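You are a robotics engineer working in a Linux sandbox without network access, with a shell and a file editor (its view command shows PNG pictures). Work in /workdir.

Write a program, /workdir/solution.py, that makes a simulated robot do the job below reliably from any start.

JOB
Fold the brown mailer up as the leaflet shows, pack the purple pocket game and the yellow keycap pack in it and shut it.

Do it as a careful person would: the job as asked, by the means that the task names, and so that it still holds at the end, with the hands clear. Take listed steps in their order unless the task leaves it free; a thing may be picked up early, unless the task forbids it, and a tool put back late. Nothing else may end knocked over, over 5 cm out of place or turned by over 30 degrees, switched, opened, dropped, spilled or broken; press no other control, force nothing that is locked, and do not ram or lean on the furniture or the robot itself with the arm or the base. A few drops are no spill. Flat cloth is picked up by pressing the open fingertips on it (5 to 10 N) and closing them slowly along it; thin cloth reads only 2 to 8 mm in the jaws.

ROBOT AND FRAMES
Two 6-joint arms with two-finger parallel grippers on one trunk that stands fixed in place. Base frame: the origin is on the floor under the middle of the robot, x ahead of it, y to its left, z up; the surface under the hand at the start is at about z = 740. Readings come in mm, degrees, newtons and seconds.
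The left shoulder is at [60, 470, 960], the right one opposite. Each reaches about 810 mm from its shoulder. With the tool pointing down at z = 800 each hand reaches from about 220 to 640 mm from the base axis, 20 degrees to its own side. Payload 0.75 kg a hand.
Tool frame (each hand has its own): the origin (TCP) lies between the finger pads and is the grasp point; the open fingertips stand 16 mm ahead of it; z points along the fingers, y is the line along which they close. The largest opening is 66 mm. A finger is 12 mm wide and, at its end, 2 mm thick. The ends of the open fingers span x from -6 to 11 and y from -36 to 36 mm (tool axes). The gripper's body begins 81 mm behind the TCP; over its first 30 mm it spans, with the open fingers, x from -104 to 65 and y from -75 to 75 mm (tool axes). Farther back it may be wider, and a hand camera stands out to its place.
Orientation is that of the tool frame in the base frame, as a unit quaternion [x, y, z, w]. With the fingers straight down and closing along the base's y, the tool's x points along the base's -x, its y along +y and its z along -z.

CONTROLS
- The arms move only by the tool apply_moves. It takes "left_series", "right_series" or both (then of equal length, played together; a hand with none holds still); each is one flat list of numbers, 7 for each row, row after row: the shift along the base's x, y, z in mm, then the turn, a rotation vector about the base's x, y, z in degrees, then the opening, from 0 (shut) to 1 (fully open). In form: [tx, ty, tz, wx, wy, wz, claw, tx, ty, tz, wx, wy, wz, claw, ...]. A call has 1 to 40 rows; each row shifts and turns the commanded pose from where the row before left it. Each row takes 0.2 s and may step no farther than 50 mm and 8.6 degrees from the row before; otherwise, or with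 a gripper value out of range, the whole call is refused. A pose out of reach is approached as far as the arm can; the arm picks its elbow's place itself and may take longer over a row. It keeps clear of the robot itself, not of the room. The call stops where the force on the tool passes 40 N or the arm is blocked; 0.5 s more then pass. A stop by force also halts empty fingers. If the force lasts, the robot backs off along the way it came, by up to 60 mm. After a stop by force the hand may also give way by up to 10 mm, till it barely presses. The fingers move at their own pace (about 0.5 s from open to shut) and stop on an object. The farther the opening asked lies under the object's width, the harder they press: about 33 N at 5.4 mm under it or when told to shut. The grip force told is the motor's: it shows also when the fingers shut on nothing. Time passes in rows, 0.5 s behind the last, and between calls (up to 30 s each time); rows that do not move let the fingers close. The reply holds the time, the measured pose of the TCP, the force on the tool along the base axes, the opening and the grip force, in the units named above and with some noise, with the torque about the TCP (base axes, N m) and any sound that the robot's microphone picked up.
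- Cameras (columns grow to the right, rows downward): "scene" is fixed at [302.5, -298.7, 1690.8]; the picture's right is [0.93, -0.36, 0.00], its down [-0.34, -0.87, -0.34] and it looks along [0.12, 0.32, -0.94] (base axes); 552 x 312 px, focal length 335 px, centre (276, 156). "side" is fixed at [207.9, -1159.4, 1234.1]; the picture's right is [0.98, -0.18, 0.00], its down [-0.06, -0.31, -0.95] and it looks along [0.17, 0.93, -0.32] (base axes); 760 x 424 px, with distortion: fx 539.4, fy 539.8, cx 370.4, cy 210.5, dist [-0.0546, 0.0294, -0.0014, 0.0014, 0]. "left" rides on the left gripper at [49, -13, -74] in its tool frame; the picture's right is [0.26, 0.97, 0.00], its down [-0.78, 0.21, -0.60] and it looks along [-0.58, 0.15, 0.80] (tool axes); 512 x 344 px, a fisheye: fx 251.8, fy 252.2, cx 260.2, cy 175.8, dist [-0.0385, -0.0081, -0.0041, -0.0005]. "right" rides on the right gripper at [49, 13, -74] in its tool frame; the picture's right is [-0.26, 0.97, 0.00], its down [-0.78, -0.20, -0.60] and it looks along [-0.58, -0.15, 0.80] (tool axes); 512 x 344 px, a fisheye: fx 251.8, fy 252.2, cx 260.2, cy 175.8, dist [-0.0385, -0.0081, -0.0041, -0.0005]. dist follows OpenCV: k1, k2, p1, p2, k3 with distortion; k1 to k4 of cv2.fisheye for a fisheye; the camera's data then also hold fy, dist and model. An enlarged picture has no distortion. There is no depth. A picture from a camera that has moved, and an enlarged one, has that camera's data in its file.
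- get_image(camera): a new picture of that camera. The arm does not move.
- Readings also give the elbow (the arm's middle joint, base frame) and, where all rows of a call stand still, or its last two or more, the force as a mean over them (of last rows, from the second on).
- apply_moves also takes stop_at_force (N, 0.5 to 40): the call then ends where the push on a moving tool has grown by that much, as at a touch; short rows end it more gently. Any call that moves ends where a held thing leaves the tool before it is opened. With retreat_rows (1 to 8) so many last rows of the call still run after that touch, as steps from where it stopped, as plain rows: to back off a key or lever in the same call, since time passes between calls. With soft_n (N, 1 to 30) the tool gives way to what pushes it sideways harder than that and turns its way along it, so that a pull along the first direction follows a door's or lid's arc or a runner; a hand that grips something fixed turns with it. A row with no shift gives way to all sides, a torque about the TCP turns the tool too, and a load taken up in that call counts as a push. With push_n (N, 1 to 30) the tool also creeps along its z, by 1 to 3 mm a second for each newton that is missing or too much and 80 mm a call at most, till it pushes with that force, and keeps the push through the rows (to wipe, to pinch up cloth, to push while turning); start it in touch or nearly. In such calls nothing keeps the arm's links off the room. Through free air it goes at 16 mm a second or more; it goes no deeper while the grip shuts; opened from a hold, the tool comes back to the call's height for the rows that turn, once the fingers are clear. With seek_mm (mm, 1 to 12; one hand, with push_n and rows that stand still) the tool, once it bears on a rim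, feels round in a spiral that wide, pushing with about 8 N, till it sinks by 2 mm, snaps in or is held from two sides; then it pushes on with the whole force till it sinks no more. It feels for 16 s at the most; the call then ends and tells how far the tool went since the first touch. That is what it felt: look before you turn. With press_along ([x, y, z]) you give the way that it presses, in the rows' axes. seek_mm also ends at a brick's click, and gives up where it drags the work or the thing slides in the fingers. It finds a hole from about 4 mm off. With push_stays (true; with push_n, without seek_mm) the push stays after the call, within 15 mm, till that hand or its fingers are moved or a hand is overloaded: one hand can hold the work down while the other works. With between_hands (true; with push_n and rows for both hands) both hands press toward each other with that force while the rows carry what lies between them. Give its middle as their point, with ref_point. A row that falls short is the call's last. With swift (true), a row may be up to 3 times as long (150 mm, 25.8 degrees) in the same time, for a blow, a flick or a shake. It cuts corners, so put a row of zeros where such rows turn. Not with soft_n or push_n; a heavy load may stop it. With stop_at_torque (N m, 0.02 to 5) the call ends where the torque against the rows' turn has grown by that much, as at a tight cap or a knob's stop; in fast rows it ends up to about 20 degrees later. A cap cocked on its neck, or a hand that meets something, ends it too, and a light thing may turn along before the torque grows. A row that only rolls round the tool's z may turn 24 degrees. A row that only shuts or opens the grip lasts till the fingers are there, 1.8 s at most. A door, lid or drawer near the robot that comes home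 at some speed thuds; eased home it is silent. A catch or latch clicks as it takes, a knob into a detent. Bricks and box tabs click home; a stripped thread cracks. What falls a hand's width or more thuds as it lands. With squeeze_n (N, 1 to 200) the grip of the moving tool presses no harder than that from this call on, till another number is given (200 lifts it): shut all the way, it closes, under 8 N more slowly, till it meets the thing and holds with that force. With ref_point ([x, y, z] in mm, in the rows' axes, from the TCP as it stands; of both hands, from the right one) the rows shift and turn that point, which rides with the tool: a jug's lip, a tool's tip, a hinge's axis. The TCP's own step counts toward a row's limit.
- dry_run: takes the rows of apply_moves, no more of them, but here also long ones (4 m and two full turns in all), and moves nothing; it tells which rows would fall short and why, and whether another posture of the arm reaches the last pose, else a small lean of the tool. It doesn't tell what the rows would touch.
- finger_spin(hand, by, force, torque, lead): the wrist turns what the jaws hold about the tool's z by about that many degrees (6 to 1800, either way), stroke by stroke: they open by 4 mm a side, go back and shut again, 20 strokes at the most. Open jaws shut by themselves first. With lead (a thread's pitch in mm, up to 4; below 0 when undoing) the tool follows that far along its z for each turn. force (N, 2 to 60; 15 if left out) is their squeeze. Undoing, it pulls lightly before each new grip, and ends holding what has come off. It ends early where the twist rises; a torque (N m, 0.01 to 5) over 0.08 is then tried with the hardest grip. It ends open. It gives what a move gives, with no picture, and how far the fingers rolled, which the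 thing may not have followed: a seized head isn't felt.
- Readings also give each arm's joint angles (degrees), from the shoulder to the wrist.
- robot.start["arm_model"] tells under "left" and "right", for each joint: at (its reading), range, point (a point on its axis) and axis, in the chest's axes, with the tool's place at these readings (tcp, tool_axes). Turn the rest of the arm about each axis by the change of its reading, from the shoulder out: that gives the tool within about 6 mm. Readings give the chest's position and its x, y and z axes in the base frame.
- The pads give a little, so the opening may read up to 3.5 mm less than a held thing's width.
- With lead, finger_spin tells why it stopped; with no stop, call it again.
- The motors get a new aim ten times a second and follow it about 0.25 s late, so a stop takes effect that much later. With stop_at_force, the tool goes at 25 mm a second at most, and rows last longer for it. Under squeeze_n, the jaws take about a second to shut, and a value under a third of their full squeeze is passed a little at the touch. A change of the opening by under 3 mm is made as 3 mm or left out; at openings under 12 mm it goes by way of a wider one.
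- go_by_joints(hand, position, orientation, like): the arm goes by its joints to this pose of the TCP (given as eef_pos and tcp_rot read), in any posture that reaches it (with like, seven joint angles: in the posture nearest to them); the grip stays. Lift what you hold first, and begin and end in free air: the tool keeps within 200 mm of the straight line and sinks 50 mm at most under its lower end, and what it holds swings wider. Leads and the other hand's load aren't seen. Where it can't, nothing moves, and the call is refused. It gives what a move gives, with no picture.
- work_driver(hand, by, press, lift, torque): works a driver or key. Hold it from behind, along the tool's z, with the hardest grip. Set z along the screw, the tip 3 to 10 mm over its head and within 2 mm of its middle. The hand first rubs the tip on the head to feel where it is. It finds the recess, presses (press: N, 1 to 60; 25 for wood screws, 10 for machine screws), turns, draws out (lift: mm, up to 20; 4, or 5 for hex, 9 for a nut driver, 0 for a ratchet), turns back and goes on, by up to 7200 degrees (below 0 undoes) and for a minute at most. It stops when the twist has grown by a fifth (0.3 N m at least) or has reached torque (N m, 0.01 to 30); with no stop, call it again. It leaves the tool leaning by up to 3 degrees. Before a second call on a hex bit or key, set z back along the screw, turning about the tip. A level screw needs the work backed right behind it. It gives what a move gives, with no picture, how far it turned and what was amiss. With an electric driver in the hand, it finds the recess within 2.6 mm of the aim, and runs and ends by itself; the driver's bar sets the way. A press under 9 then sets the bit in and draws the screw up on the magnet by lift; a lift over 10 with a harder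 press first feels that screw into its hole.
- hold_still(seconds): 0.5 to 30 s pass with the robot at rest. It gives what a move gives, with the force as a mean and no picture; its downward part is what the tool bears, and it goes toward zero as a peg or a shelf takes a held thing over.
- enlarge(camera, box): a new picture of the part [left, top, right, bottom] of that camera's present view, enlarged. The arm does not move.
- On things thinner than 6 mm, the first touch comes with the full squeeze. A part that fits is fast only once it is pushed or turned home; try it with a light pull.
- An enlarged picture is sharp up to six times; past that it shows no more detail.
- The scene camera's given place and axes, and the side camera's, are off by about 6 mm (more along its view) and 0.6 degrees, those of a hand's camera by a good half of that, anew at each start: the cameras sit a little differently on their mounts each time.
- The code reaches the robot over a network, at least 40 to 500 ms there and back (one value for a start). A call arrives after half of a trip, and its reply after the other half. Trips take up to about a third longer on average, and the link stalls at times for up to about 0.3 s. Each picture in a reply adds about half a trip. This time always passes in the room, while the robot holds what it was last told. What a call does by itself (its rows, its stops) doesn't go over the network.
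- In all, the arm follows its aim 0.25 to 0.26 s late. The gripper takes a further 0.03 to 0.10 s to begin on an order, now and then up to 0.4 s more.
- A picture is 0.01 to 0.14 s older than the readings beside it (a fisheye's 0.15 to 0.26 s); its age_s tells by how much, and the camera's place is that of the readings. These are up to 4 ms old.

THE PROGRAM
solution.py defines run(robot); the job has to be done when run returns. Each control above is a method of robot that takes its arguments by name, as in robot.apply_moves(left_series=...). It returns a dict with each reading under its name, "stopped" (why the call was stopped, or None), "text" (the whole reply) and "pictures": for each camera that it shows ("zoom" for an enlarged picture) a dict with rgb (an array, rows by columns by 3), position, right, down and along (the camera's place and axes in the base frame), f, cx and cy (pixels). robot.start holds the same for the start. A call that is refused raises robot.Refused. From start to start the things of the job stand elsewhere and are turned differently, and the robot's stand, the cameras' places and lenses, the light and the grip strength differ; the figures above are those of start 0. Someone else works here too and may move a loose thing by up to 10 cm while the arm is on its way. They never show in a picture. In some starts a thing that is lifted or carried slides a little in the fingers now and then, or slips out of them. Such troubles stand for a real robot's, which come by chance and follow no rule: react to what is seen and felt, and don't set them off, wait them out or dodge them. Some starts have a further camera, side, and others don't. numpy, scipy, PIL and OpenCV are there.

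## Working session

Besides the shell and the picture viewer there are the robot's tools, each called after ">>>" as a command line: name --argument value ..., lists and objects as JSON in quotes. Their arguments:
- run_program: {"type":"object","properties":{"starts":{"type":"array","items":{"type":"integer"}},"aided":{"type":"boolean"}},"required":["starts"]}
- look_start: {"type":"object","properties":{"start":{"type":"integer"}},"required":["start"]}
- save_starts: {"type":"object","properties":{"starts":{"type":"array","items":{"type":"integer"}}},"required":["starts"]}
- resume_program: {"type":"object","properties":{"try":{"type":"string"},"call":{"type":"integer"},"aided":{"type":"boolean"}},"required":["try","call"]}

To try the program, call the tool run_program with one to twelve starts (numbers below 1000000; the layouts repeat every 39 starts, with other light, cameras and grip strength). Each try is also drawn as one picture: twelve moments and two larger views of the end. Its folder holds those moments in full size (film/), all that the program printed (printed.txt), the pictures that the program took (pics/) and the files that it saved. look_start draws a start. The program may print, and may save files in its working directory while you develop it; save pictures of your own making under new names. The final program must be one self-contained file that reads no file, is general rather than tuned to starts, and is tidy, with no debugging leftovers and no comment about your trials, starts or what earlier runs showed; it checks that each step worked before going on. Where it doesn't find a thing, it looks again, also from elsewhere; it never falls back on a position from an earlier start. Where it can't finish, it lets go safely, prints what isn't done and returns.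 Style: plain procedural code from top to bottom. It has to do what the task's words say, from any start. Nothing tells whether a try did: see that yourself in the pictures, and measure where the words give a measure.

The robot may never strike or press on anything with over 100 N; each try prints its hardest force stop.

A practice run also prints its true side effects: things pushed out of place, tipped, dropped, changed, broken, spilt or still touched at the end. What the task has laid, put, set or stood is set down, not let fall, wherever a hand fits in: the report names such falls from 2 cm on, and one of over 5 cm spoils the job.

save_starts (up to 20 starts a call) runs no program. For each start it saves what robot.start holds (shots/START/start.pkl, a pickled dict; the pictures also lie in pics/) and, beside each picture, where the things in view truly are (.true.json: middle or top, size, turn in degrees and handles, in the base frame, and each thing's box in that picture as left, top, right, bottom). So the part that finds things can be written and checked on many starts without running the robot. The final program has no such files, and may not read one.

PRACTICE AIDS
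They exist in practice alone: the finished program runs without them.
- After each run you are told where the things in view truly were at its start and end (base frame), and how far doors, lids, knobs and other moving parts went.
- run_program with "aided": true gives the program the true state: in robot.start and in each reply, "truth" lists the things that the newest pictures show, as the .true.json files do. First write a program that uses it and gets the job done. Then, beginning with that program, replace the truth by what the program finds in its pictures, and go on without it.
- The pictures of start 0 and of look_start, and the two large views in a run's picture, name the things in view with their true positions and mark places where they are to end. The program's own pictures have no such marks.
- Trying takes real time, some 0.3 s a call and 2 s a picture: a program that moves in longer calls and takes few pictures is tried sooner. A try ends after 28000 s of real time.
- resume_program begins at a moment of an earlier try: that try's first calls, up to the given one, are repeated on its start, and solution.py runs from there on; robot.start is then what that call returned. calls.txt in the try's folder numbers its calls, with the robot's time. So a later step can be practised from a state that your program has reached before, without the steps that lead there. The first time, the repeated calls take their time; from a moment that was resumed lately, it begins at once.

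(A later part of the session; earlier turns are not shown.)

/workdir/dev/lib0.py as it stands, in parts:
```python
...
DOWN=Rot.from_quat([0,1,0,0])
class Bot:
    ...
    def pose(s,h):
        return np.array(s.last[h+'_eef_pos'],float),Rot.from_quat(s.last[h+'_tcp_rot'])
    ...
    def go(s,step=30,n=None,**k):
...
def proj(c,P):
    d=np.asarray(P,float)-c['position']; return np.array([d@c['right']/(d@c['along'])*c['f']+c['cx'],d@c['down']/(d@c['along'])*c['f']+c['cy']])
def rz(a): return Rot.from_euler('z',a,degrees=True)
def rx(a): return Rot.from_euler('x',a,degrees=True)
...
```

View /workdir/dev/m.png

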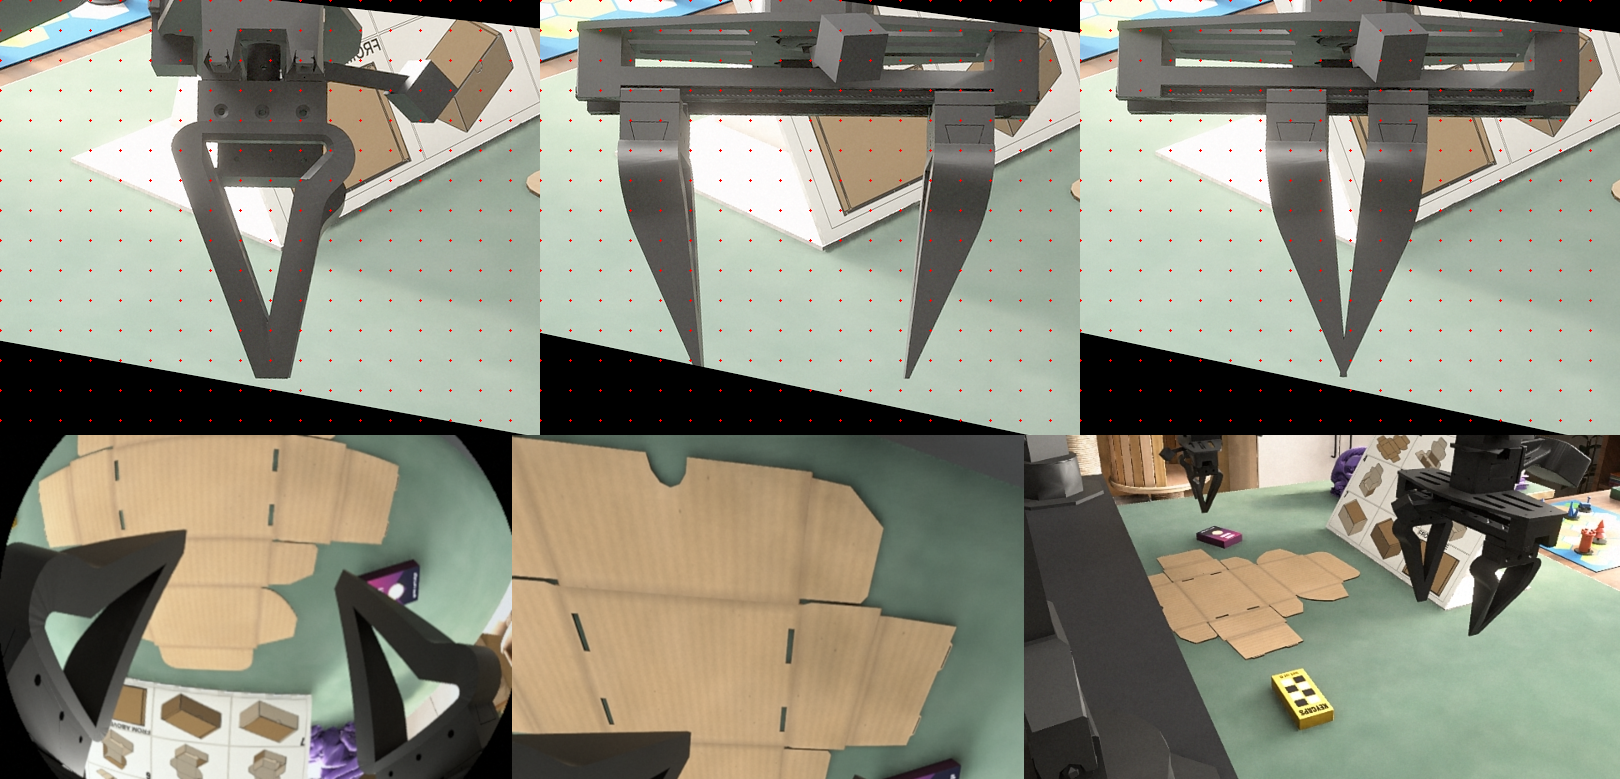

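```bash
cd /workdir
cat > dev/geo.py <<'E'
import json,glob,numpy as np,collections
A=collections.defaultdict(list)
for s in range(39):
    T={}
    for f in glob.glob(f'shots/{s}/pics/*.true.json'):
        for t in json.load(open(f))['things']: T[t['name']]=t
    if 'brown mailer' not in T: continue
    m=T['brown mailer']; c=np.array(m['centre'][:2])
    a=np.radians(m['yaw']+90)
    l=T.get('brown mailer left inner wall'); r=T.get('brown mailer right inner wall')
    if l and r:
        d=np.array(l['centre'][:2])-r['centre'][:2]; a=np.arctan2(d[1],d[0])-np.pi/2
    R=np.array([[np.cos(a),np.sin(a)],[-np.sin(a),np.cos(a)]])
    for n,t in T.items():
        if 'pivot' in t:
            h=t.get('handles',[[np.nan]*3])[0]
            A[n].append(np.r_[R@(np.array(t['centre'][:2])-c),R@(np.array(t['pivot'][:2])-c),R@(np.array(h[:2])-c),t['shut_open']])
        if n=='mailer leaflet': print(s,t['centre'],t['size'],t['yaw'],R@(np.array(t['centre'][:2])-c))
for n in sorted(A): print(n[13:].ljust(18),len(A[n]),np.mean(A[n],0).round(1))
E
python3 dev/geo.py
python3 - <<'E'
import pickle,numpy as np,cv2,json
o=pickle.load(open('/workdir/runs/003_start10/zoom.pkl','rb'))
c=o['blank']['zoom']
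a=np.radians(6.9); c0=np.array([303,54.3])
us=np.arange(280,-130,-1/3.); vs=np.arange(220,-220,-1/3.)
V,U=np.meshgrid(vs,us)
P=np.stack([c0[0]+U*np.cos(a)-V*np.sin(a),c0[1]+U*np.sin(a)+V*np.cos(a),743+0*U],-1)
d=P-c['position']
u=d@c['right']/(d@c['along'])*c['f']+c['cx']; v=d@c['down']/(d@c['along'])*c['f']+c['cy']
im=cv2.remap(c['rgb'],u.astype('f4'),v.astype('f4'),cv2.INTER_CUBIC)
cv2.imwrite('/workdir/dev/m.png',im[:,:,::-1])
E
```

```text
38 [636.0, -12.0, 873.0] [420.0, 193.0, 265.0] -81.0 [259.85033929 223.79857276]
back wall          34 [81.1  0.  52.5  0.1  nan  nan 90.   0. ]
front wall         22 [-80.6  -0.1 -52.5  -0.1   nan   nan  90.    0. ]
left back ear      34 [ 79.6 102.9  81.7  79.9  75.7 120.4  90.    0. ]
left front ear     26 [-79.6 102.8 -81.7  79.8 -75.8 120.3  90.    0. ]
left inner wall    35 [  0.  175.1  -0.  147.   -0.  195.3  90.    0. ]
left lid wing      27 [160.9  92.8 158.7  72.2 171.6 112.   90.    0. ]
left outer wall    35 [ 1.000e-01  1.119e+02 -0.000e+00  8.320e+01        nan        nan
  9.000e+01  0.000e+00]
left wall top      35 [ -0.  143.9  -0.  140.3   nan   nan  90.    0. ]
lid                21 [ 1.605e+02  1.000e-01  1.095e+02 -1.000e-01        nan        nan
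  9.000e+01  0.000e+00]
right back ear     34 [  79.7 -102.8   81.8  -79.9   75.8 -120.3   90.     0. ]
right front ear    24 [ -79.4 -102.8  -81.7  -79.9  -75.7 -120.3   90.     0. ]
right inner wall   36 [ 1.000e-01 -1.751e+02  1.000e-01 -1.472e+02  2.000e-01 -1.954e+02
  9.000e+01  0.000e+00]
right lid wing     25 [ 161.1  -92.8  158.9  -71.9  171.8 -111.9   90.     0. ]
right outer wall   33 [ 0.00e+00 -1.12e+02  1.00e-01 -8.32e+01       nan       nan  9.00e+01
  0.00e+00]
right wall top     36 [   0.  -143.9    0.2 -140.2    nan    nan   90.     0. ]
tuck flap          10 [2.362e+02 3.000e-01 2.112e+02 1.000e-01 2.533e+02 4.000e-01 9.000e+01
 0.000e+00]
```

```bash
cd /workdir; python3 - <<'E'
import pickle,numpy as np,cv2
for s in range(39):
    d=pickle.load(open(f'/workdir/shots/{s}/start.pkl','rb'))
    c=d['pictures']['scene']; e=d['pictures']['side']; l=d['pictures']['left']; r=d['pictures']['right']
    print(s,c['position'].round(),round(c['f']),c['rgb'].shape[:2],c.get('model',''),'|',e['position'].round(),round(e['f']),e['rgb'].shape[:2],'|',round(l['f']),l['rgb'].shape[:2],l.get('model',''),round(r['f']),r.get('model',''))
from scipy.spatial.transform import Rotation as Rot
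for s in range(0,39,4):
    d=pickle.load(open(f'/workdir/shots/{s}/start.pkl','rb'))
    for h in('left','right'):
        c=d['pictures'][h]; R=Rot.from_quat(d[h+'_tcp_rot'])
        print(s,h,R.inv().apply(c['position']-d[h+'_eef_pos']).round(1),R.inv().apply(c['along']).round(2),end=' ')
    print()
E
```

```text
0 [ 302. -299. 1691.] 335 (312, 552)  | [  208. -1159.  1234.] 539 (424, 760) | 252 (344, 512) fisheye 252 fisheye
1 [ 125. -190. 1787.] 408 (312, 552)  | [ 134. -946. 1202.] 486 (424, 760) | 252 (344, 512) fisheye 252 fisheye
2 [ -44. -241. 2056.] 429 (312, 552)  | [ 258. -914. 1110.] 526 (424, 760) | 252 (344, 512) fisheye 252 fisheye
3 [ 102.   94. 1715.] 330 (312, 552)  | [ 206. -705. 1108.] 509 (424, 760) | 252 (344, 512) fisheye 252 fisheye
4 [ 203.  -54. 1768.] 329 (312, 552)  | [ 349.  813. 1197.] 490 (424, 760) | 252 (344, 512) fisheye 252 fisheye
5 [ 212. -104. 1722.] 297 (312, 552)  | [ 103. -727. 1184.] 539 (424, 760) | 252 (344, 512) fisheye 252 fisheye
6 [ 196.  -34. 1740.] 286 (312, 552)  | [ 150.  746. 1226.] 524 (424, 760) | 252 (344, 512) fisheye 252 fisheye
7 [  21. -182. 1709.] 373 (312, 552)  | [ 175.  695. 1104.] 538 (424, 760) | 252 (344, 512) fisheye 252 fisheye
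8 [ 206.  286. 1765.] 406 (312, 552)  | [ 310. 1183. 1405.] 539 (424, 760) | 252 (344, 512) fisheye 252 fisheye
9 [ 158. -147. 1716.] 318 (312, 552)  | [ 333.  704. 1068.] 506 (424, 760) | 252 (344, 512) fisheye 252 fisheye
10 [-150.  -23. 2012.] 429 (312, 552)  | [  87. -754. 1169.] 539 (424, 760) | 252 (344, 512) fisheye 252 fisheye
11 [ 302. -275. 1740.] 350 (312, 552)  | [ 120.  614. 1199.] 539 (424, 760) | 252 (344, 512) fisheye 252 fisheye
12 [ -25. -165. 2035.] 429 (312, 552)  | [ 211. -886. 1149.] 508 (424, 760) | 252 (344, 512) fisheye 252 fisheye
13 [ 201.   64. 1784.] 307 (312, 552)  | [1148.  920. 1183.] 539 (424, 760) | 252 (344, 512) fisheye 252 fisheye
14 [ 157. -138. 1724.] 338 (312, 552)  | [ 418. -854. 1116.] 530 (424, 760) | 252 (344, 512) fisheye 252 fisheye
15 [ 200. -134. 1755.] 258 (312, 552)  | [ 171. -866. 1042.] 533 (424, 760) | 252 (344, 512) fisheye 252 fisheye
16 [ 180.   23. 1730.] 298 (312, 552)  | [ 146.  870. 1137.] 527 (424, 760) | 252 (344, 512) fisheye 252 fisheye
17 [  -9. -309. 2040.] 429 (312, 552)  | [ 359. -898. 1179.] 502 (424, 760) | 252 (344, 512) fisheye 252 fisheye
18 [ 118.  -39. 1743.] 350 (312, 552)  | [ 502.  825. 1110.] 539 (424, 760) | 252 (344, 512) fisheye 252 fisheye
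19 [ -17. -180. 1709.] 356 (312, 552)  | [ 198. -935. 1202.] 504 (424, 760) | 252 (344, 512) fisheye 252 fisheye
20 [ 173.  -72. 1753.] 308 (312, 552)  | [ 286.  731. 1228.] 508 (424, 760) | 252 (344, 512) fisheye 252 fisheye
21 [1123. -252. 1774.] 429 (312, 552)  | [  10.   26. 1743.] 446 (424, 760) | 252 (344, 512) fisheye 252 fisheye
22 [ 145.  -32. 1744.] 348 (312, 552)  | [ 461.  751. 1137.] 471 (424, 760) | 252 (344, 512) fisheye 252 fisheye
23 [ 100.  185. 1746.] 319 (312, 552)  | [ 719.  750. 1107.] 535 (424, 760) | 252 (344, 512) fisheye 252 fisheye
24 [ 302.  -94. 1771.] 337 (312, 552)  | [ 395.  870. 1182.] 502 (424, 760) | 252 (344, 512) fisheye 252 fisheye
25 [  60.  122. 1710.] 300 (312, 552)  | [ 758. 1106. 1201.] 539 (424, 760) | 252 (344, 512) fisheye 252 fisheye
26 [ 207. -198. 1716.] 411 (312, 552)  | [ 382. -809. 1080.] 539 (424, 760) | 252 (344, 512) fisheye 252 fisheye
27 [ 930.  160. 1427.] 368 (312, 552)  | [ 172.  765. 1176.] 486 (424, 760) | 252 (344, 512) fisheye 252 fisheye
28 [ 210.  -89. 1783.] 397 (312, 552)  | [ 322. -866. 1172.] 539 (424, 760) | 252 (344, 512) fisheye 252 fisheye
29 [ 144.   42. 1740.] 272 (312, 552)  | [ 364. -881. 1058.] 536 (424, 760) | 252 (344, 512) fisheye 252 fisheye
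30 [  73.   68. 1734.] 366 (312, 552)  | [ 198. -760. 1139.] 539 (424, 760) | 252 (344, 512) fisheye 252 fisheye
31 [ 294. -338. 1768.] 344 (312, 552)  | [ 360. -938. 1227.] 506 (424, 760) | 252 (344, 512) fisheye 252 fisheye
32 [  62.   18. 1728.] 348 (312, 552)  | [ 238. 1116. 1392.] 539 (424, 760) | 252 (344, 512) fisheye 252 fisheye
33 [ 531.   65. 1803.] 286 (312, 552)  | [ 372.  863. 1158.] 516 (424, 760) | 252 (344, 512) fisheye 252 fisheye
34 [ 232.    8. 1832.] 297 (312, 552)  | [ 333. -943. 1050.] 539 (424, 760) | 252 (344, 512) fisheye 252 fisheye
35 [ 155.    8. 1809.] 367 (312, 552)  | [ 398.  855. 1248.] 514 (424, 760) | 252 (344, 512) fisheye 252 fisheye
36 [ 132.   65. 1822.] 272 (312, 552)  | [ 296.  914. 1235.] 517 (424, 760) | 252 (344, 512) fisheye 252 fisheye
37 [ 147. -129. 1712.] 304 (312, 552)  | [ 127.  736. 1132.] 537 (424, 760) | 252 (344, 512) fisheye 252 fisheye
38 [ -17. -135. 1740.] 343 (312, 552)  | [ 179. -841. 1225.] 471 (424, 760) | 252 (344, 512) fisheye 252 fisheye
0 left [ 48.3 -13.3 -74.3] [-0.58  0.15  0.8 ] 0 right [ 48.   12.8 -74.8] [-0.58 -0.15  0.8 ] 
4 left [ 49.  -13.  -74.4] [-0.58  0.15  0.8 ] 4 right [ 48.5  12.8 -74.4] [-0.58 -0.15  0.8 ] 
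8 left [ 48.6 -13.1 -73.9] [-0.58  0.15  0.8 ] 8 right [ 48.   12.9 -74.4] [-0.58 -0.15  0.8 ] 
12 left [ 48.4 -12.6 -74. ] [-0.58  0.15  0.8 ] 12 right [ 48.6  13.  -74.2] [-0.58 -0.15  0.8 ] 
16 left [ 48.1 -13.  -74.3] [-0.57  0.15  0.8 ] 16 right [ 48.2  13.4 -74.6] [-0.58 -0.15  0.8 ] 
20 left [ 48.2 -12.8 -74.1] [-0.58  0.15  0.8 ] 20 right [ 48.4  13.2 -74.6] [-0.58 -0.15  0.8 ] 
24 left [ 48.8 -13.8 -74.2] [-0.58  0.15  0.8 ] 24 right [ 48.3  12.5 -74.2] [-0.58 -0.15  0.8 ] 
28 left [ 48.7 -13.7 -74.1] [-0.58  0.15  0.8 ] 28 right [ 48.   13.1 -74.6] [-0.58 -0.15  0.8 ] 
32 left [ 48.7 -13.2 -73.9] [-0.57  0.15  0.8 ] 32 right [ 48.5  12.9 -74. ] [-0.58 -0.15  0.8 ] 
36 left [ 48.4 -12.4 -74.2] [-0.58  0.15  0.8 ] 36 right [ 49.   13.  -74.3] [-0.58 -0.15  0.8 ] 
```

```bash
cd /workdir
cat >> dev/lib0.py <<'E'
TIP=np.array([0,0,16.])
def tdict(r): return {t['name'].replace('brown mailer ','') :t for t in r['truth']} if isinstance(r['truth'],list) else {t['name'].replace('brown mailer ','') :t for t in r['truth']['things']}
def angs(r):
    T=tdict(r); m=T.get('brown mailer',{})
    return str(m.get('centre'))+str(m.get('yaw'))+' t'+str(m.get('tilt'))+' '+' '.join(''.join(w[0] for w in n.split())+':%d'%t['now'] for n,t in sorted(T.items()) if 'now' in t and abs(t['now'])>0.6)
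def zoomat(robot,cam,P,half):
    c=robot.start['pictures'][cam]; u=proj(c,P); d=np.linalg.norm(np.array(P)-c['position']); H,W=c['rgb'].shape[:2]
    w=half*c['f']/d; h=w*H/W
    u=np.clip(u,[w,h],[W-w,H-h])
    return robot.enlarge(camera=cam,box=[int(u[0]-w),int(u[1]-h),int(u[0]+w),int(u[1]+h)])
def tippath(b,stop=None,**H):
    a={}
    for h,pts in H.items():
        rows=[]; p0,R0=b.cmd[h]
        for (t,R,g) in pts:
            p=np.array(t,float)-R.apply(TIP)
            rows+=list(p-p0)+list(np.degrees((R*R0.inv()).as_rotvec()))+[g]; p0,R0=p,R
        a[h+'_series']=[float(x) for x in rows]; b.cmd[h]=(p0,R0)
    b.last=b.r.apply_moves(**a)
    if b.last['stopped']: print('STOP',b.last['stopped'])
def tipgo(b,step=30,**H):
    kw={k:H.pop(k) for k in list(H) if k not in('left','right')}
    return b.go(step=step,**{h:(np.array(t,float)-R.apply(TIP),R,g) for h,(t,R,g) in H.items()},**kw)
def tip(b,h):
    p,R=b.pose(h); return p+R.apply(TIP)
E
cat > dev/e2.py <<'E'
def run(robot):
    b=Bot(robot); out={}
    m=tdict(robot.start)['brown mailer']; Y=rz(m['yaw']+90); C=np.array(m['centre'][:2]+[740.])
    W=lambda u,v,z: C+Y.apply([u,v,z])
    M=lambda p: Y.inv().apply(p-C).round(1)
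    b.go(left=(np.array([330,420,1000.]),DOWN,0),right=(np.array([330,-420,1000.]),DOWN,0))
    for i,(u,v) in enumerate([(-40,110),(-40,-110),(60,110),(60,-110),(190,0),(0,0)]):
        out['t%d'%i]=zoomat(robot,'scene',W(u,v,3),150)['pictures']['zoom']
    robot.get_image(camera='scene')
    RL=Y*rx(-15)*DOWN; RR=Y*rx(35)*DOWN
    def rep(tag):
        print(tag,'L',M(tip(b,'left')),'R',M(tip(b,'right')),b.last['right_force'],angs(b.last))
    tipgo(b,left=(W(0,50,40),RL,0),right=(W(0,-225,40),RR,0)); rep('above')
    tipgo(b,step=5,left=(W(0,50,-12),RL,0),right=(W(0,-225,-8),RR,0)); rep('down')
    tipgo(b,step=3,right=(W(0,-195,-6),RR,0)); rep('in')
    out['a']=zoomat(robot,'side',W(0,-150,30),200)['pictures']['zoom']
    robot.get_image(camera='scene')
    def arc(a0,a1,r0,r1,n): return [(W(0,-83-r*np.cos(np.radians(a)),r*np.sin(np.radians(a))),RR,0) for a,r in zip(np.linspace(a0,a1,n+1)[1:],np.linspace(r0,r1,n+1)[1:])]
    tippath(b,right=arc(-3,10,112,110,6)); rep('10')
    tippath(b,right=arc(10,25,110,100,6)); rep('25')
    out['b']=zoomat(robot,'side',W(0,-150,30),200)['pictures']['zoom']
    robot.get_image(camera='scene')
    tippath(b,right=arc(25,45,100,50,8)); rep('45')
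    tippath(b,right=arc(45,20,50,70,4)); rep('back')
    tippath(b,right=arc(20,90,70,45,12)); rep('90')
    out['c']=zoomat(robot,'side',W(0,-150,30),200)['pictures']['zoom']
    robot.get_image(camera='scene')
    tipgo(b,step=8,right=(W(0,-160,30),RR,0)); rep('back')
    b.last=robot.hold_still(seconds=5); rep('5s')
    b.last=robot.hold_still(seconds=20); rep('25s')
    pickle.dump(out,open('out.pkl','wb'))
E
cat dev/lib0.py dev/e2.py > solution.py
```

```text
(no output)
```

>>> run_program --starts '[20]' --aided true

```text
start 20: the program ran to its end; ended at 52 s after 25 calls; force stops 0; side effects: mailer is still touched; picture: runs/006_start20/film.png
truly, at the start (base frame, mm): brown mailer middle [316.0, -14.0, 741.0], turned -88.0 degrees; purple pocket game middle [437.0, 232.0, 748.0], turned 35.0 degrees; brown mailer inside top [320.0, -14.0, 743.0], turned -88.0 degrees; yellow keycap pack middle [402.0, -379.0, 748.0], turned -41.0 degrees; brown mailer left outer wall middle [313.0, 98.0, 741.0], turned to -0.0 degrees (shut 90.0, open 0.0); brown mailer left wall top middle [312.0, 130.0, 741.0], turned to 0.0 degrees (shut 90.0, open 0.0); brown mailer left inner wall middle [311.0, 161.0, 741.0], turned to 0.0 degrees (shut 90.0, open 0.0); brown mailer left back ear middle [392.0, 91.0, 741.0], turned to 0.0 degrees (shut 90.0, open 0.0); brown mailer right inner wall middle [321.0, -189.0, 741.0], turned to 0.0 degrees (shut 90.0, open 0.0); brown mailer left front ear middle [233.0, 86.0, 741.0], turned to -0.0 degrees (shut 90.0, open 0.0); brown mailer right wall top middle [320.0, -158.0, 741.0], turned to 0.0 degrees (shut 90.0, open 0.0); brown mailer right back ear middle [399.0, -115.0, 741.0], turned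 to 0.0 degrees (shut 90.0, open 0.0); brown mailer back wall middle [397.0, -12.0, 741.0], turned to -0.0 degrees (shut 90.0, open 0.0); brown mailer left lid wing middle [474.0, 83.0, 741.0], turned to 0.0 degrees (shut 90.0, open 0.0); brown mailer right outer wall middle [319.0, -126.0, 741.0], turned to -0.0 degrees (shut 90.0, open 0.0); brown mailer right lid wing middle [480.0, -102.0, 741.0], turned to 0.0 degrees (shut 90.0, open 0.0)
truly, at the end (base frame, mm): brown mailer middle [318.0, -18.0, 741.0], turned -88.0 degrees; purple pocket game middle [437.0, 232.0, 748.0], turned 35.0 degrees; brown mailer inside top [322.0, -18.0, 743.0], turned -88.0 degrees; yellow keycap pack middle [402.0, -379.0, 748.0], turned -41.0 degrees; brown mailer right inner wall middle [323.0, -193.0, 742.0], turned to -0.0 degrees (shut 90.0, open 0.0); brown mailer right wall top middle [322.0, -162.0, 742.0], turned to -0.0 degrees (shut 90.0, open 0.0); brown mailer left outer wall middle [315.0, 94.0, 742.0], turned to 0.0 degrees (shut 90.0, open 0.0); brown mailer right outer wall middle [321.0, -130.0, 741.0], turned to -0.0 degrees (shut 90.0, open 0.0); brown mailer left wall top middle [314.0, 126.0, 742.0], turned to -0.0 degrees (shut 90.0, open 0.0); brown mailer left front ear middle [235.0, 82.0, 742.0], turned to 0.0 degrees (shut 90.0, open 0.0); brown mailer left back ear middle [394.0, 87.0, 742.0], turned to 0.0 degrees (shut 90.0, open 0.0); brown mailer front wall middle [237.0, -20.0, 742.0], turned to 0.0 degrees (shut 90.0, open 0.0); brown mailer back wall middle [399.0, -15.0, 741.0], turned to 0.0 degrees (shut 90.0, open 0.0); brown mailer right back ear middle [401.0, -118.0, 742.0], turned to -0.0 degrees (shut 90.0, open 0.0); brown mailer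 right front ear middle [242.0, -123.0, 742.0], turned to -0.0 degrees (shut 90.0, open 0.0); brown mailer left inner wall middle [313.0, 157.0, 742.0], turned to -0.0 degrees (shut 90.0, open 0.0)
truly, parts that move: brown mailer left outer wall turns from 90 (shut) to 0 (open) degrees: -0 at the start, -0 to -0 on the way, 0 at the end; brown mailer left wall top turns from 90 (shut) to 0 (open) degrees: 0 at the start, 0 to 0 on the way, -0 at the end; brown mailer left inner wall turns from 90 (shut) to 0 (open) degrees: 0 at the start, 0 to 0 on the way, -0 at the end; brown mailer left back ear turns from 90 (shut) to 0 (open) degrees: 0 at the start, 0 to 0 on the way, 0 at the end; brown mailer right inner wall turns from 90 (shut) to 0 (open) degrees: 0 at the start, 0 to 0 on the way, -0 at the end; brown mailer left front ear turns from 90 (shut) to 0 (open) degrees: -0 at the start, -0 to -0 on the way, 0 at the end; brown mailer right wall top turns from 90 (shut) to 0 (open) degrees: 0 at the start, 0 to 0 on the way, -0 at the end; brown mailer right back ear turns from 90 (shut) to 0 (open) degrees: 0 at the start, 0 to 0 on the way, -0 at the end
above L [-4.1 57.7 45.3] R [   0.6 -224.5   47.3] [1.0, 0.0, 4.4] [316.0, -14.0, 741.0]-88.0 t0 
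down L [-1.4 51.4  4.8] R [  -5.4 -225.2   -2.1] [-4.3, -1.6, 4.6] [317.0, -16.0, 741.0]-88.0 t0 
in L [-1.3 51.   4.8] R [  -4.  -197.8    0.2] [-3.5, -3.6, 4.2] [317.0, -17.0, 741.0]-88.0 t0 
10 L [-1.2 50.9  4.8] R [  -7.7 -195.6   12.9] [0.4, -0.8, -5.3] [317.0, -17.0, 741.0]-88.0 t0 
25 L [-1.1 50.8  4.8] R [  -7.5 -179.2   33.8] [-0.9, -0.2, -4.8] [317.0, -17.0, 741.0]-88.0 t0 
45 L [-1.2 50.7  4.8] R [  -3.4 -121.8   40.2] [-3.8, -4.3, 3.7] [317.0, -17.0, 741.0]-88.0 t0 
back L [-1.2 50.6  4.8] R [   0.4 -147.3   31. ] [-0.3, 1.6, 1.9] [317.0, -17.0, 741.0]-88.0 t0 
90 L [-1.1 50.5  4.8] R [ -3.4 -86.1  49. ] [-3.9, -4.6, 2.9] [317.0, -17.0, 741.0]-88.0 t0 
back L [-1.1 50.4  4.8] R [  -4.7 -160.9   24.3] [4.8, 2.1, -5.1] [317.0, -17.0, 741.0]-88.0 t0 
5s L [-0.9 50.2  4.8] R [  -5.3 -161.5   24.8] [3.7, 2.9, -4.3] [318.0, -17.0, 741.0]-88.0 t0 
25s L [-0.5 49.7  4.9] R [  -5.1 -161.5   27.1] [2.0, 0.9, -2.5] [318.0, -18.0, 741.0]-88.0 t0
```

```bash
cd /workdir; cat > dev/mont.py <<'E'
import pickle,numpy as np,cv2,sys,glob
d=sorted(glob.glob('/workdir/runs/*'))[-1] if sys.argv[1]=='last' else glob.glob('/workdir/runs/%s_*'%sys.argv[1])[0]
o=pickle.load(open(d+'/out.pkl','rb'))
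nc=int(sys.argv[2]); w=int(sys.argv[3]); keys=sys.argv[4:] or [k for k in o if isinstance(o[k],dict) and 'rgb' in o[k]]
ims=[]
for k in keys:
    im=o[k]['rgb']; h=int(w*0.6); s=min(w/im.shape[1],h/im.shape[0]); im=cv2.resize(im,None,fx=s,fy=s,interpolation=cv2.INTER_AREA)
    c=np.zeros((h,w,3),np.uint8); c[:im.shape[0],:im.shape[1]]=im[:h,:w]
    cv2.putText(c,k,(4,16),0,0.55,(255,0,0),2); ims.append(c)
while len(ims)%nc: ims.append(0*ims[0])
cv2.imwrite('/workdir/dev/m.png',np.vstack([np.hstack(ims[i:i+nc]) for i in range(0,len(ims),nc)])[:,:,::-1])
E
python3 dev/mont.py last 3 540 a b c t0 t4 t5
```

```text
(no output)
```

View /workdir/dev/m.png

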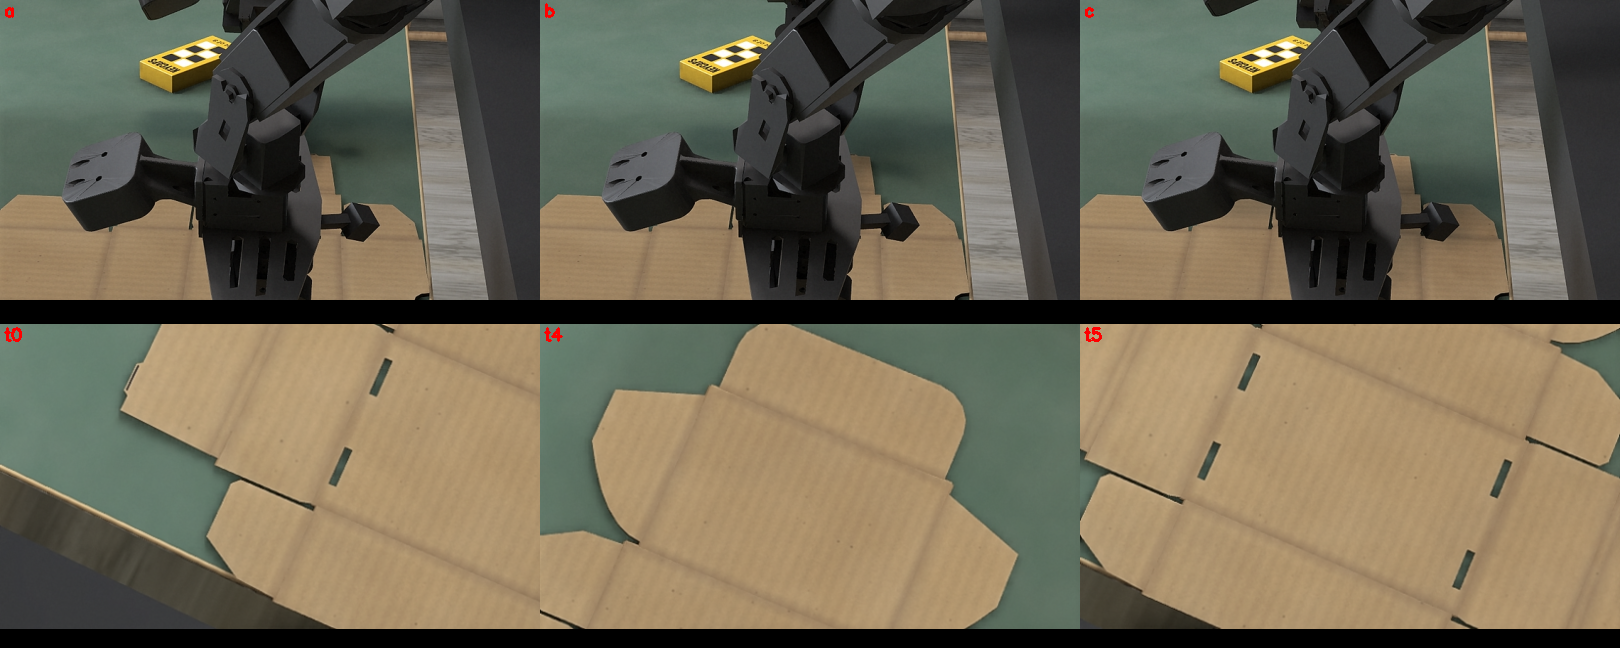

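```bash
cd /workdir; cat > dev/outl.py <<'E'
import pickle,numpy as np,cv2,json
o=pickle.load(open('/workdir/runs/006_start20/out.pkl','rb'))
S=3.
us=np.arange(275,-125,-1/S); vs=np.arange(220,-220,-1/S)
V,U=np.meshgrid(vs,us)
def rect(a,c0,sc=1):
    a=np.radians(a)
    P=np.stack([c0[0]+sc*(U*np.cos(a)-V*np.sin(a)),c0[1]+sc*(U*np.sin(a)+V*np.cos(a)),743+0*U],-1)
    acc=np.zeros(U.shape+(3,)); w=np.zeros(U.shape)
    for i in range(6):
        c=o['t%d'%i]; d=P-c['position']
        u=d@c['right']/(d@c['along'])*c['f']+c['cx']; v=d@c['down']/(d@c['along'])*c['f']+c['cy']
        im=cv2.remap(c['rgb'],u.astype('f4'),v.astype('f4'),cv2.INTER_CUBIC)
        m=np.clip(np.minimum(np.minimum(u-2,549-u),np.minimum(v-2,309-v)),0,30)
        acc+=im*m[...,None]; w+=m
    return (acc/np.maximum(w,1e-6)[...,None]).astype(np.uint8)
def slots(im):
    f=im.astype(float); g=(f[...,1]-f[...,0]>-5).astype(np.uint8)
    n,l,st,ce=cv2.connectedComponentsWithStats(g)
    return np.array([[275-ce[i,1]/S,220-ce[i,0]/S,st[i,3]/S,st[i,2]/S] for i in range(1,n) if 300<st[i,4]<1500 and abs(275-ce[i,1]/S)<45 and abs(220-ce[i,0]/S)<90])
a,c0=2.,np.array([316,-14.])
for it in range(3):
    im=rect(a,c0); s=slots(im); m=s[:,:2].mean(0)
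    d=s[s[:,1]>0,:2].mean(0)-s[s[:,1]<0,:2].mean(0)
    c0=c0+m; a+=np.degrees(np.arctan2(-d[0],d[1]))
print(a,c0,s.round(1))
cv2.imwrite('dev/rect.png',im[:,:,::-1])
f=im.astype(float); g=((f[...,0]-f[...,1])/(f.sum(-1)+1)>0.025).astype(np.uint8)
cs,_=cv2.findContours(g,cv2.RETR_EXTERNAL,cv2.CHAIN_APPROX_NONE); c=max(cs,key=cv2.contourArea)
p=cv2.approxPolyDP(c,2.0,True)[:,0]
print([(round(275-y/S,1),round(220-x/S,1)) for x,y in p.tolist()])
E
python3 dev/outl.py; python3 -c "
import cv2
im=cv2.imread('/workdir/dev/rect.png'); cv2.imwrite('/workdir/dev/m.png',im[:,:800])"
```

```text
1.3983183197719895 [322.15255702 -11.36810979] [[ 27.5  76.8  21.7   4.7]
 [ 27.6 -76.7  21.7   4.3]
 [-27.6  76.7  22.    4.3]
 [-27.4 -76.7  21.7   4.7]]
[(254.0, 62.7), (248.0, 66.3), (241.7, 67.7), (213.7, 67.7), (212.3, 68.7), (212.0, 71.7), (210.7, 73.3), (205.0, 73.7), (189.0, 118.3), (187.3, 120.3), (156.0, 120.3), (143.3, 113.0), (131.7, 104.3), (122.0, 95.0), (115.7, 85.3), (111.7, 73.7), (110.3, 80.0), (107.3, 82.3), (106.0, 103.7), (91.7, 128.3), (60.7, 128.3), (55.7, 124.3), (54.3, 125.3), (54.0, 140.3), (49.7, 142.7), (46.7, 202.0), (38.7, 202.3), (35.7, 205.0), (19.7, 205.0), (14.7, 202.3), (-16.7, 202.3), (-19.7, 205.0), (-35.3, 205.0), (-38.0, 202.7), (-46.3, 202.0), (-48.3, 180.3), (-49.7, 142.7), (-54.0, 140.3), (-54.3, 124.0), (-60.7, 128.3), (-91.0, 128.0), (-92.7, 126.7), (-104.0, 107.3), (-105.0, 108.3), (-102.0, 220.0), (-104.7, 220.0), (-105.7, 212.7), (-105.0, 210.0), (-106.0, 208.3), (-105.3, 201.3), (-106.3, 200.3), (-106.0, 181.7), (-107.3, 180.0), (-106.0, 179.3), (-106.0, 171.3), (-107.3, 170.0), (-106.3, 165.0), (-107.3, 158.7), (-107.0, 142.0), (-107.3, 139.3), (-108.3, 139.3), (-107.3, 133.0), (-108.3, 113.0), (-109.7, 112.7), (-108.7, 112.0), (-108.3, 109.0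), (-109.3, 105.0), (-108.7, 99.0), (-111.7, 98.7), (-112.3, 97.3), (-113.7, 98.0), (-115.0, 96.0), (-117.0, 96.3), (-115.3, 98.7), (-114.7, 97.7), (-114.0, 98.7), (-116.0, 99.0), (-117.0, 97.3), (-118.3, 98.3), (-115.3, 101.0), (-115.7, 104.0), (-117.0, 102.7), (-118.0, 103.7), (-119.0, 102.0), (-120.7, 104.3), (-120.7, 102.3), (-122.7, 99.7), (-122.3, 101.3), (-123.3, 101.7), (-122.0, 102.7), (-123.7, 103.3), (-124.3, 102.7), (-123.3, 101.7), (-124.7, 100.3), (-123.3, 100.0), (-123.0, 97.3), (-124.7, 96.0), (-122.3, 96.0), (-123.7, 93.7), (-124.7, 95.0), (-123.3, 93.0), (-124.0, 91.7), (-124.7, 93.0), (-124.7, 89.0), (-123.7, 88.7), (-124.7, 86.7), (-123.3, 86.7), (-122.3, 84.7), (-124.0, 83.7), (-124.7, 85.3), (-124.7, 82.0), (-123.7, 81.7), (-124.7, 81.3), (-124.7, 71.3), (-123.0, 67.3), (-121.0, 66.7), (-121.3, 65.0), (-120.7, 64.3), (-120.3, 65.7), (-119.7, 64.3), (-118.3, 64.7), (-119.7, 63.3), (-117.7, 64.0), (-117.3, 65.7), (-116.0, 65.7), (-118.0, 60.3), (-119.7, 60.3), (-118.7, 62.0), (-119.7, 61.3), (-121.0, 63.0), (-118.3, 56.7), (-116.3, 57.0), (-116.0, 55.7), (-115.3, 57.0), (-114.3, 56.0), (-115.0, 55.0), (-114.0, 55.0), (-113.3, 57.3), (-111.3, 57.0), (-110.3, 55.7), (-110.7, 50.7), (-112.3, 49.3), (-112.0, 48.0), (-113.3, 46.3), (-110.3, 46.3), (-110.3, 44.7), (-112.7, 43.3), (-111.0, 43.3), (-110.7, 42.0), (-111.7, 41.0), (-110.3, 40.7), (-110.7, 38.7), (-104.3, 24.7), (-104.7, 23.3), (-112.7, 20.0), (-113.7, 18.3), (-114.3, 19.0), (-115.0, 16.0), (-116.7, 16.0), (-117.0, 14.0), (-118.0, 13.7), (-118.0, 15.0), (-120.0, 13.3), (-122.0, 13.7), (-122.0, 11.7), (-124.7, 12.3), (-124.7, 8.0), (-123.7, 6.7), (-124.7, 5.7), (-123.3, 5.0), (-123.7, 3.0), (-122.3, 3.0), (-123.7, 2.0), (-123.3, 0.7), (-124.7, 0.3), (-124.7, -1.0), (-123.7, 0.0), (-121.7, -1.3),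 (-121.3, -0.7), (-123.3, -0.3), (-123.7, 1.3), (-122.3, 1.3), (-122.7, 0.0), (-121.3, 0.3), (-121.3, 2.3), (-120.0, 4.0), (-120.3, 1.7), (-118.7, 1.7), (-119.3, 0.7), (-117.7, -1.3), (-119.3, -2.3), (-119.7, -0.3), (-120.7, 0.0), (-120.0, -1.0), (-121.0, -2.0), (-120.0, -2.3), (-124.0, -2.7), (-124.3, -6.3), (-122.3, -6.0), (-123.3, -4.7), (-122.3, -3.7), (-121.7, -5.3), (-120.7, -4.0), (-117.0, -3.7), (-117.7, -6.3), (-119.3, -7.3), (-119.3, -6.0), (-120.7, -5.7), (-121.7, -6.7), (-120.3, -6.7), (-119.7, -9.3), (-120.7, -10.0), (-121.3, -7.7), (-122.3, -11.0), (-120.0, -13.7), (-120.7, -11.3), (-122.0, -11.3), (-121.3, -9.7), (-118.7, -11.3), (-119.7, -12.0), (-117.0, -13.3), (-118.7, -11.7), (-117.7, -11.0), (-118.3, -11.3), (-119.3, -9.7), (-117.3, -8.0), (-116.7, -9.7), (-116.7, -8.0), (-118.0, -7.7), (-116.0, -6.7), (-116.0, -4.7), (-117.7, -4.7), (-115.0, -2.0), (-117.7, -0.7), (-115.3, 0.7), (-115.3, -0.7), (-114.7, 1.0), (-117.3, 1.7), (-115.3, 3.3), (-116.7, 6.0), (-116.0, 7.0), (-114.7, 6.3), (-114.7, 8.3), (-113.7, 8.3), (-115.3, 9.7), (-114.3, 11.0), (-115.0, 11.3), (-115.3, 8.3), (-117.7, 11.0), (-115.7, 11.3), (-114.7, 13.7), (-114.0, 12.7), (-113.3, 13.3), (-115.3, 15.0), (-114.7, 16.3), (-113.7, 16.0), (-114.3, 17.3), (-113.3, 18.0), (-112.0, 14.7), (-112.7, 12.3), (-111.3, 11.3), (-113.0, 8.7), (-112.0, 8.3), (-112.7, 7.7), (-111.7, 4.3), (-111.7, -1.7), (-113.0, -5.0), (-112.0, -6.7), (-113.0, -7.3), (-111.7, -9.7), (-113.3, -13.0), (-115.0, -11.7), (-114.7, -10.0), (-115.7, -10.7), (-115.0, -12.7), (-116.3, -12.7), (-113.0, -14.3), (-112.3, -17.3), (-113.0, -19.7), (-114.0, -18.7), (-113.7, -20.0), (-116.0, -20.7), (-114.0, -22.0), (-116.3, -23.3), (-115.3, -24.3), (-117.3, -25.3), (-116.3, -25.7), (-116.7, -27.0), (-115.3, -29.0), (-116.3, -30.7), (-116.3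, -36.0), (-114.0, -35.3), (-115.3, -38.0), (-116.0, -37.0), (-115.3, -38.0), (-117.0, -40.3), (-115.7, -42.0), (-116.7, -42.0), (-117.0, -44.0), (-116.7, -43.3), (-114.7, -44.3), (-116.0, -45.7), (-115.0, -46.0), (-116.0, -46.7), (-116.0, -48.0), (-115.0, -48.3), (-117.3, -51.3), (-117.0, -53.7), (-118.7, -55.0), (-116.3, -56.7), (-117.0, -59.3), (-116.0, -60.0), (-117.3, -60.0), (-117.3, -61.0), (-116.3, -60.3), (-115.7, -62.0), (-116.7, -62.0), (-116.7, -64.0), (-117.3, -63.0), (-118.0, -63.7), (-116.0, -64.7), (-119.3, -65.0), (-120.3, -69.0), (-124.7, -67.7), (-124.7, -69.0), (-124.3, -67.7), (-123.3, -68.7), (-124.7, -70.7), (-124.7, -74.0), (-122.7, -75.0), (-124.7, -75.7), (-124.7, -89.3), (-123.3, -89.3), (-123.7, -90.3), (-124.7, -90.0), (-123.3, -92.0), (-121.3, -91.7), (-123.0, -91.0), (-121.3, -89.3), (-122.7, -88.7), (-121.7, -87.0), (-123.3, -87.3), (-123.3, -86.0), (-121.7, -86.3), (-121.0, -85.7), (-122.0, -84.7), (-117.7, -81.0), (-118.3, -80.0), (-119.0, -81.7), (-120.0, -81.3), (-119.3, -79.3), (-120.3, -78.3), (-118.3, -78.0), (-117.0, -80.3), (-117.7, -78.7), (-116.3, -77.3), (-114.3, -79.3), (-114.3, -81.0), (-115.7, -80.7), (-114.7, -82.3), (-117.3, -83.0), (-117.0, -85.0), (-119.3, -85.0), (-117.7, -85.7), (-117.3, -87.7), (-119.0, -87.7), (-118.7, -86.3), (-119.7, -85.7), (-119.7, -87.3), (-121.3, -88.3), (-120.0, -89.0), (-120.0, -91.3), (-118.7, -90.0), (-119.0, -91.3), (-117.7, -92.7), (-116.0, -92.7), (-116.0, -90.7), (-114.3, -93.0), (-116.0, -96.0), (-117.0, -96.0), (-115.7, -97.3), (-117.3, -97.3), (-120.3, -101.7), (-123.7, -101.0), (-123.3, -102.0), (-121.7, -101.3), (-121.0, -102.3), (-124.7, -102.3), (-124.7, -103.7), (-121.0, -103.3), (-120.7, -104.3), (-119.3, -104.3), (-120.3, -102.7), (-118.3, -99.7), (-116.3, -100.0), (-115.3, -102.3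), (-116.0, -103.7), (-115.0, -105.7), (-116.3, -108.3), (-118.7, -107.7), (-118.0, -106.3), (-117.3, -107.0), (-116.3, -106.0), (-117.7, -105.7), (-118.0, -102.7), (-118.3, -105.0), (-119.3, -105.3), (-118.7, -106.3), (-120.0, -106.7), (-119.0, -107.3), (-119.3, -108.7), (-118.7, -107.7), (-118.0, -109.0), (-116.3, -108.3), (-114.7, -110.0), (-117.0, -112.0), (-115.3, -112.7), (-115.3, -115.0), (-118.0, -114.3), (-117.3, -116.0), (-118.3, -116.3), (-118.0, -117.0), (-116.3, -116.0), (-116.3, -117.7), (-115.0, -118.3), (-116.7, -121.7), (-115.7, -122.3), (-117.7, -123.7), (-117.7, -122.0), (-119.7, -122.3), (-118.7, -124.0), (-115.3, -123.3), (-116.3, -126.0), (-115.7, -126.3), (-120.3, -125.7), (-120.3, -123.0), (-122.0, -124.7), (-121.7, -126.3), (-124.0, -126.0), (-122.0, -128.0), (-121.0, -126.3), (-121.0, -129.7), (-119.7, -128.3), (-118.3, -129.0), (-116.3, -127.0), (-116.0, -131.0), (-115.0, -128.7), (-114.7, -132.0), (-117.3, -136.0), (-119.0, -135.0), (-119.0, -136.0), (-120.3, -136.3), (-119.7, -138.0), (-120.0, -137.0), (-118.7, -137.0), (-118.7, -136.0), (-117.3, -137.3), (-115.0, -135.0), (-115.0, -138.7), (-116.3, -138.0), (-116.0, -138.7), (-118.7, -140.3), (-118.0, -141.7), (-116.3, -140.3), (-117.7, -142.7), (-116.3, -142.7), (-117.0, -144.0), (-113.0, -153.3), (-110.3, -80.3), (-107.3, -82.0), (-106.0, -102.7), (-91.7, -127.7), (-60.0, -128.3), (-55.7, -124.7), (-54.3, -121.0), (-54.0, -140.3), (-49.7, -142.3), (-46.7, -201.0), (-45.0, -202.0), (-38.0, -202.0), (-35.0, -204.7), (-19.3, -204.7), (-16.3, -201.7), (16.7, -201.7), (19.3, -204.3), (22.7, -204.7), (36.0, -204.3), (38.7, -201.7), (46.3, -201.7), (47.3, -196.0), (49.7, -142.0), (54.0, -140.3), (54.3, -122.7), (55.0, -122.3), (59.7, -128.0), (91.7, -127.7), (105.7, -103.7), (107.3, -81.7), (110.3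, -79.3), (111.3, -73.3), (112.3, -73.7), (113.3, -79.7), (116.3, -86.7), (124.7, -97.7), (132.0, -104.3), (149.3, -116.3), (155.7, -119.7), (188.0, -119.0), (202.7, -77.0), (205.0, -73.0), (210.7, -72.7), (213.3, -67.0), (241.7, -67.0), (247.7, -65.7), (254.7, -61.3), (260.3, -53.3), (262.0, -45.7), (262.3, 43.3)]
```

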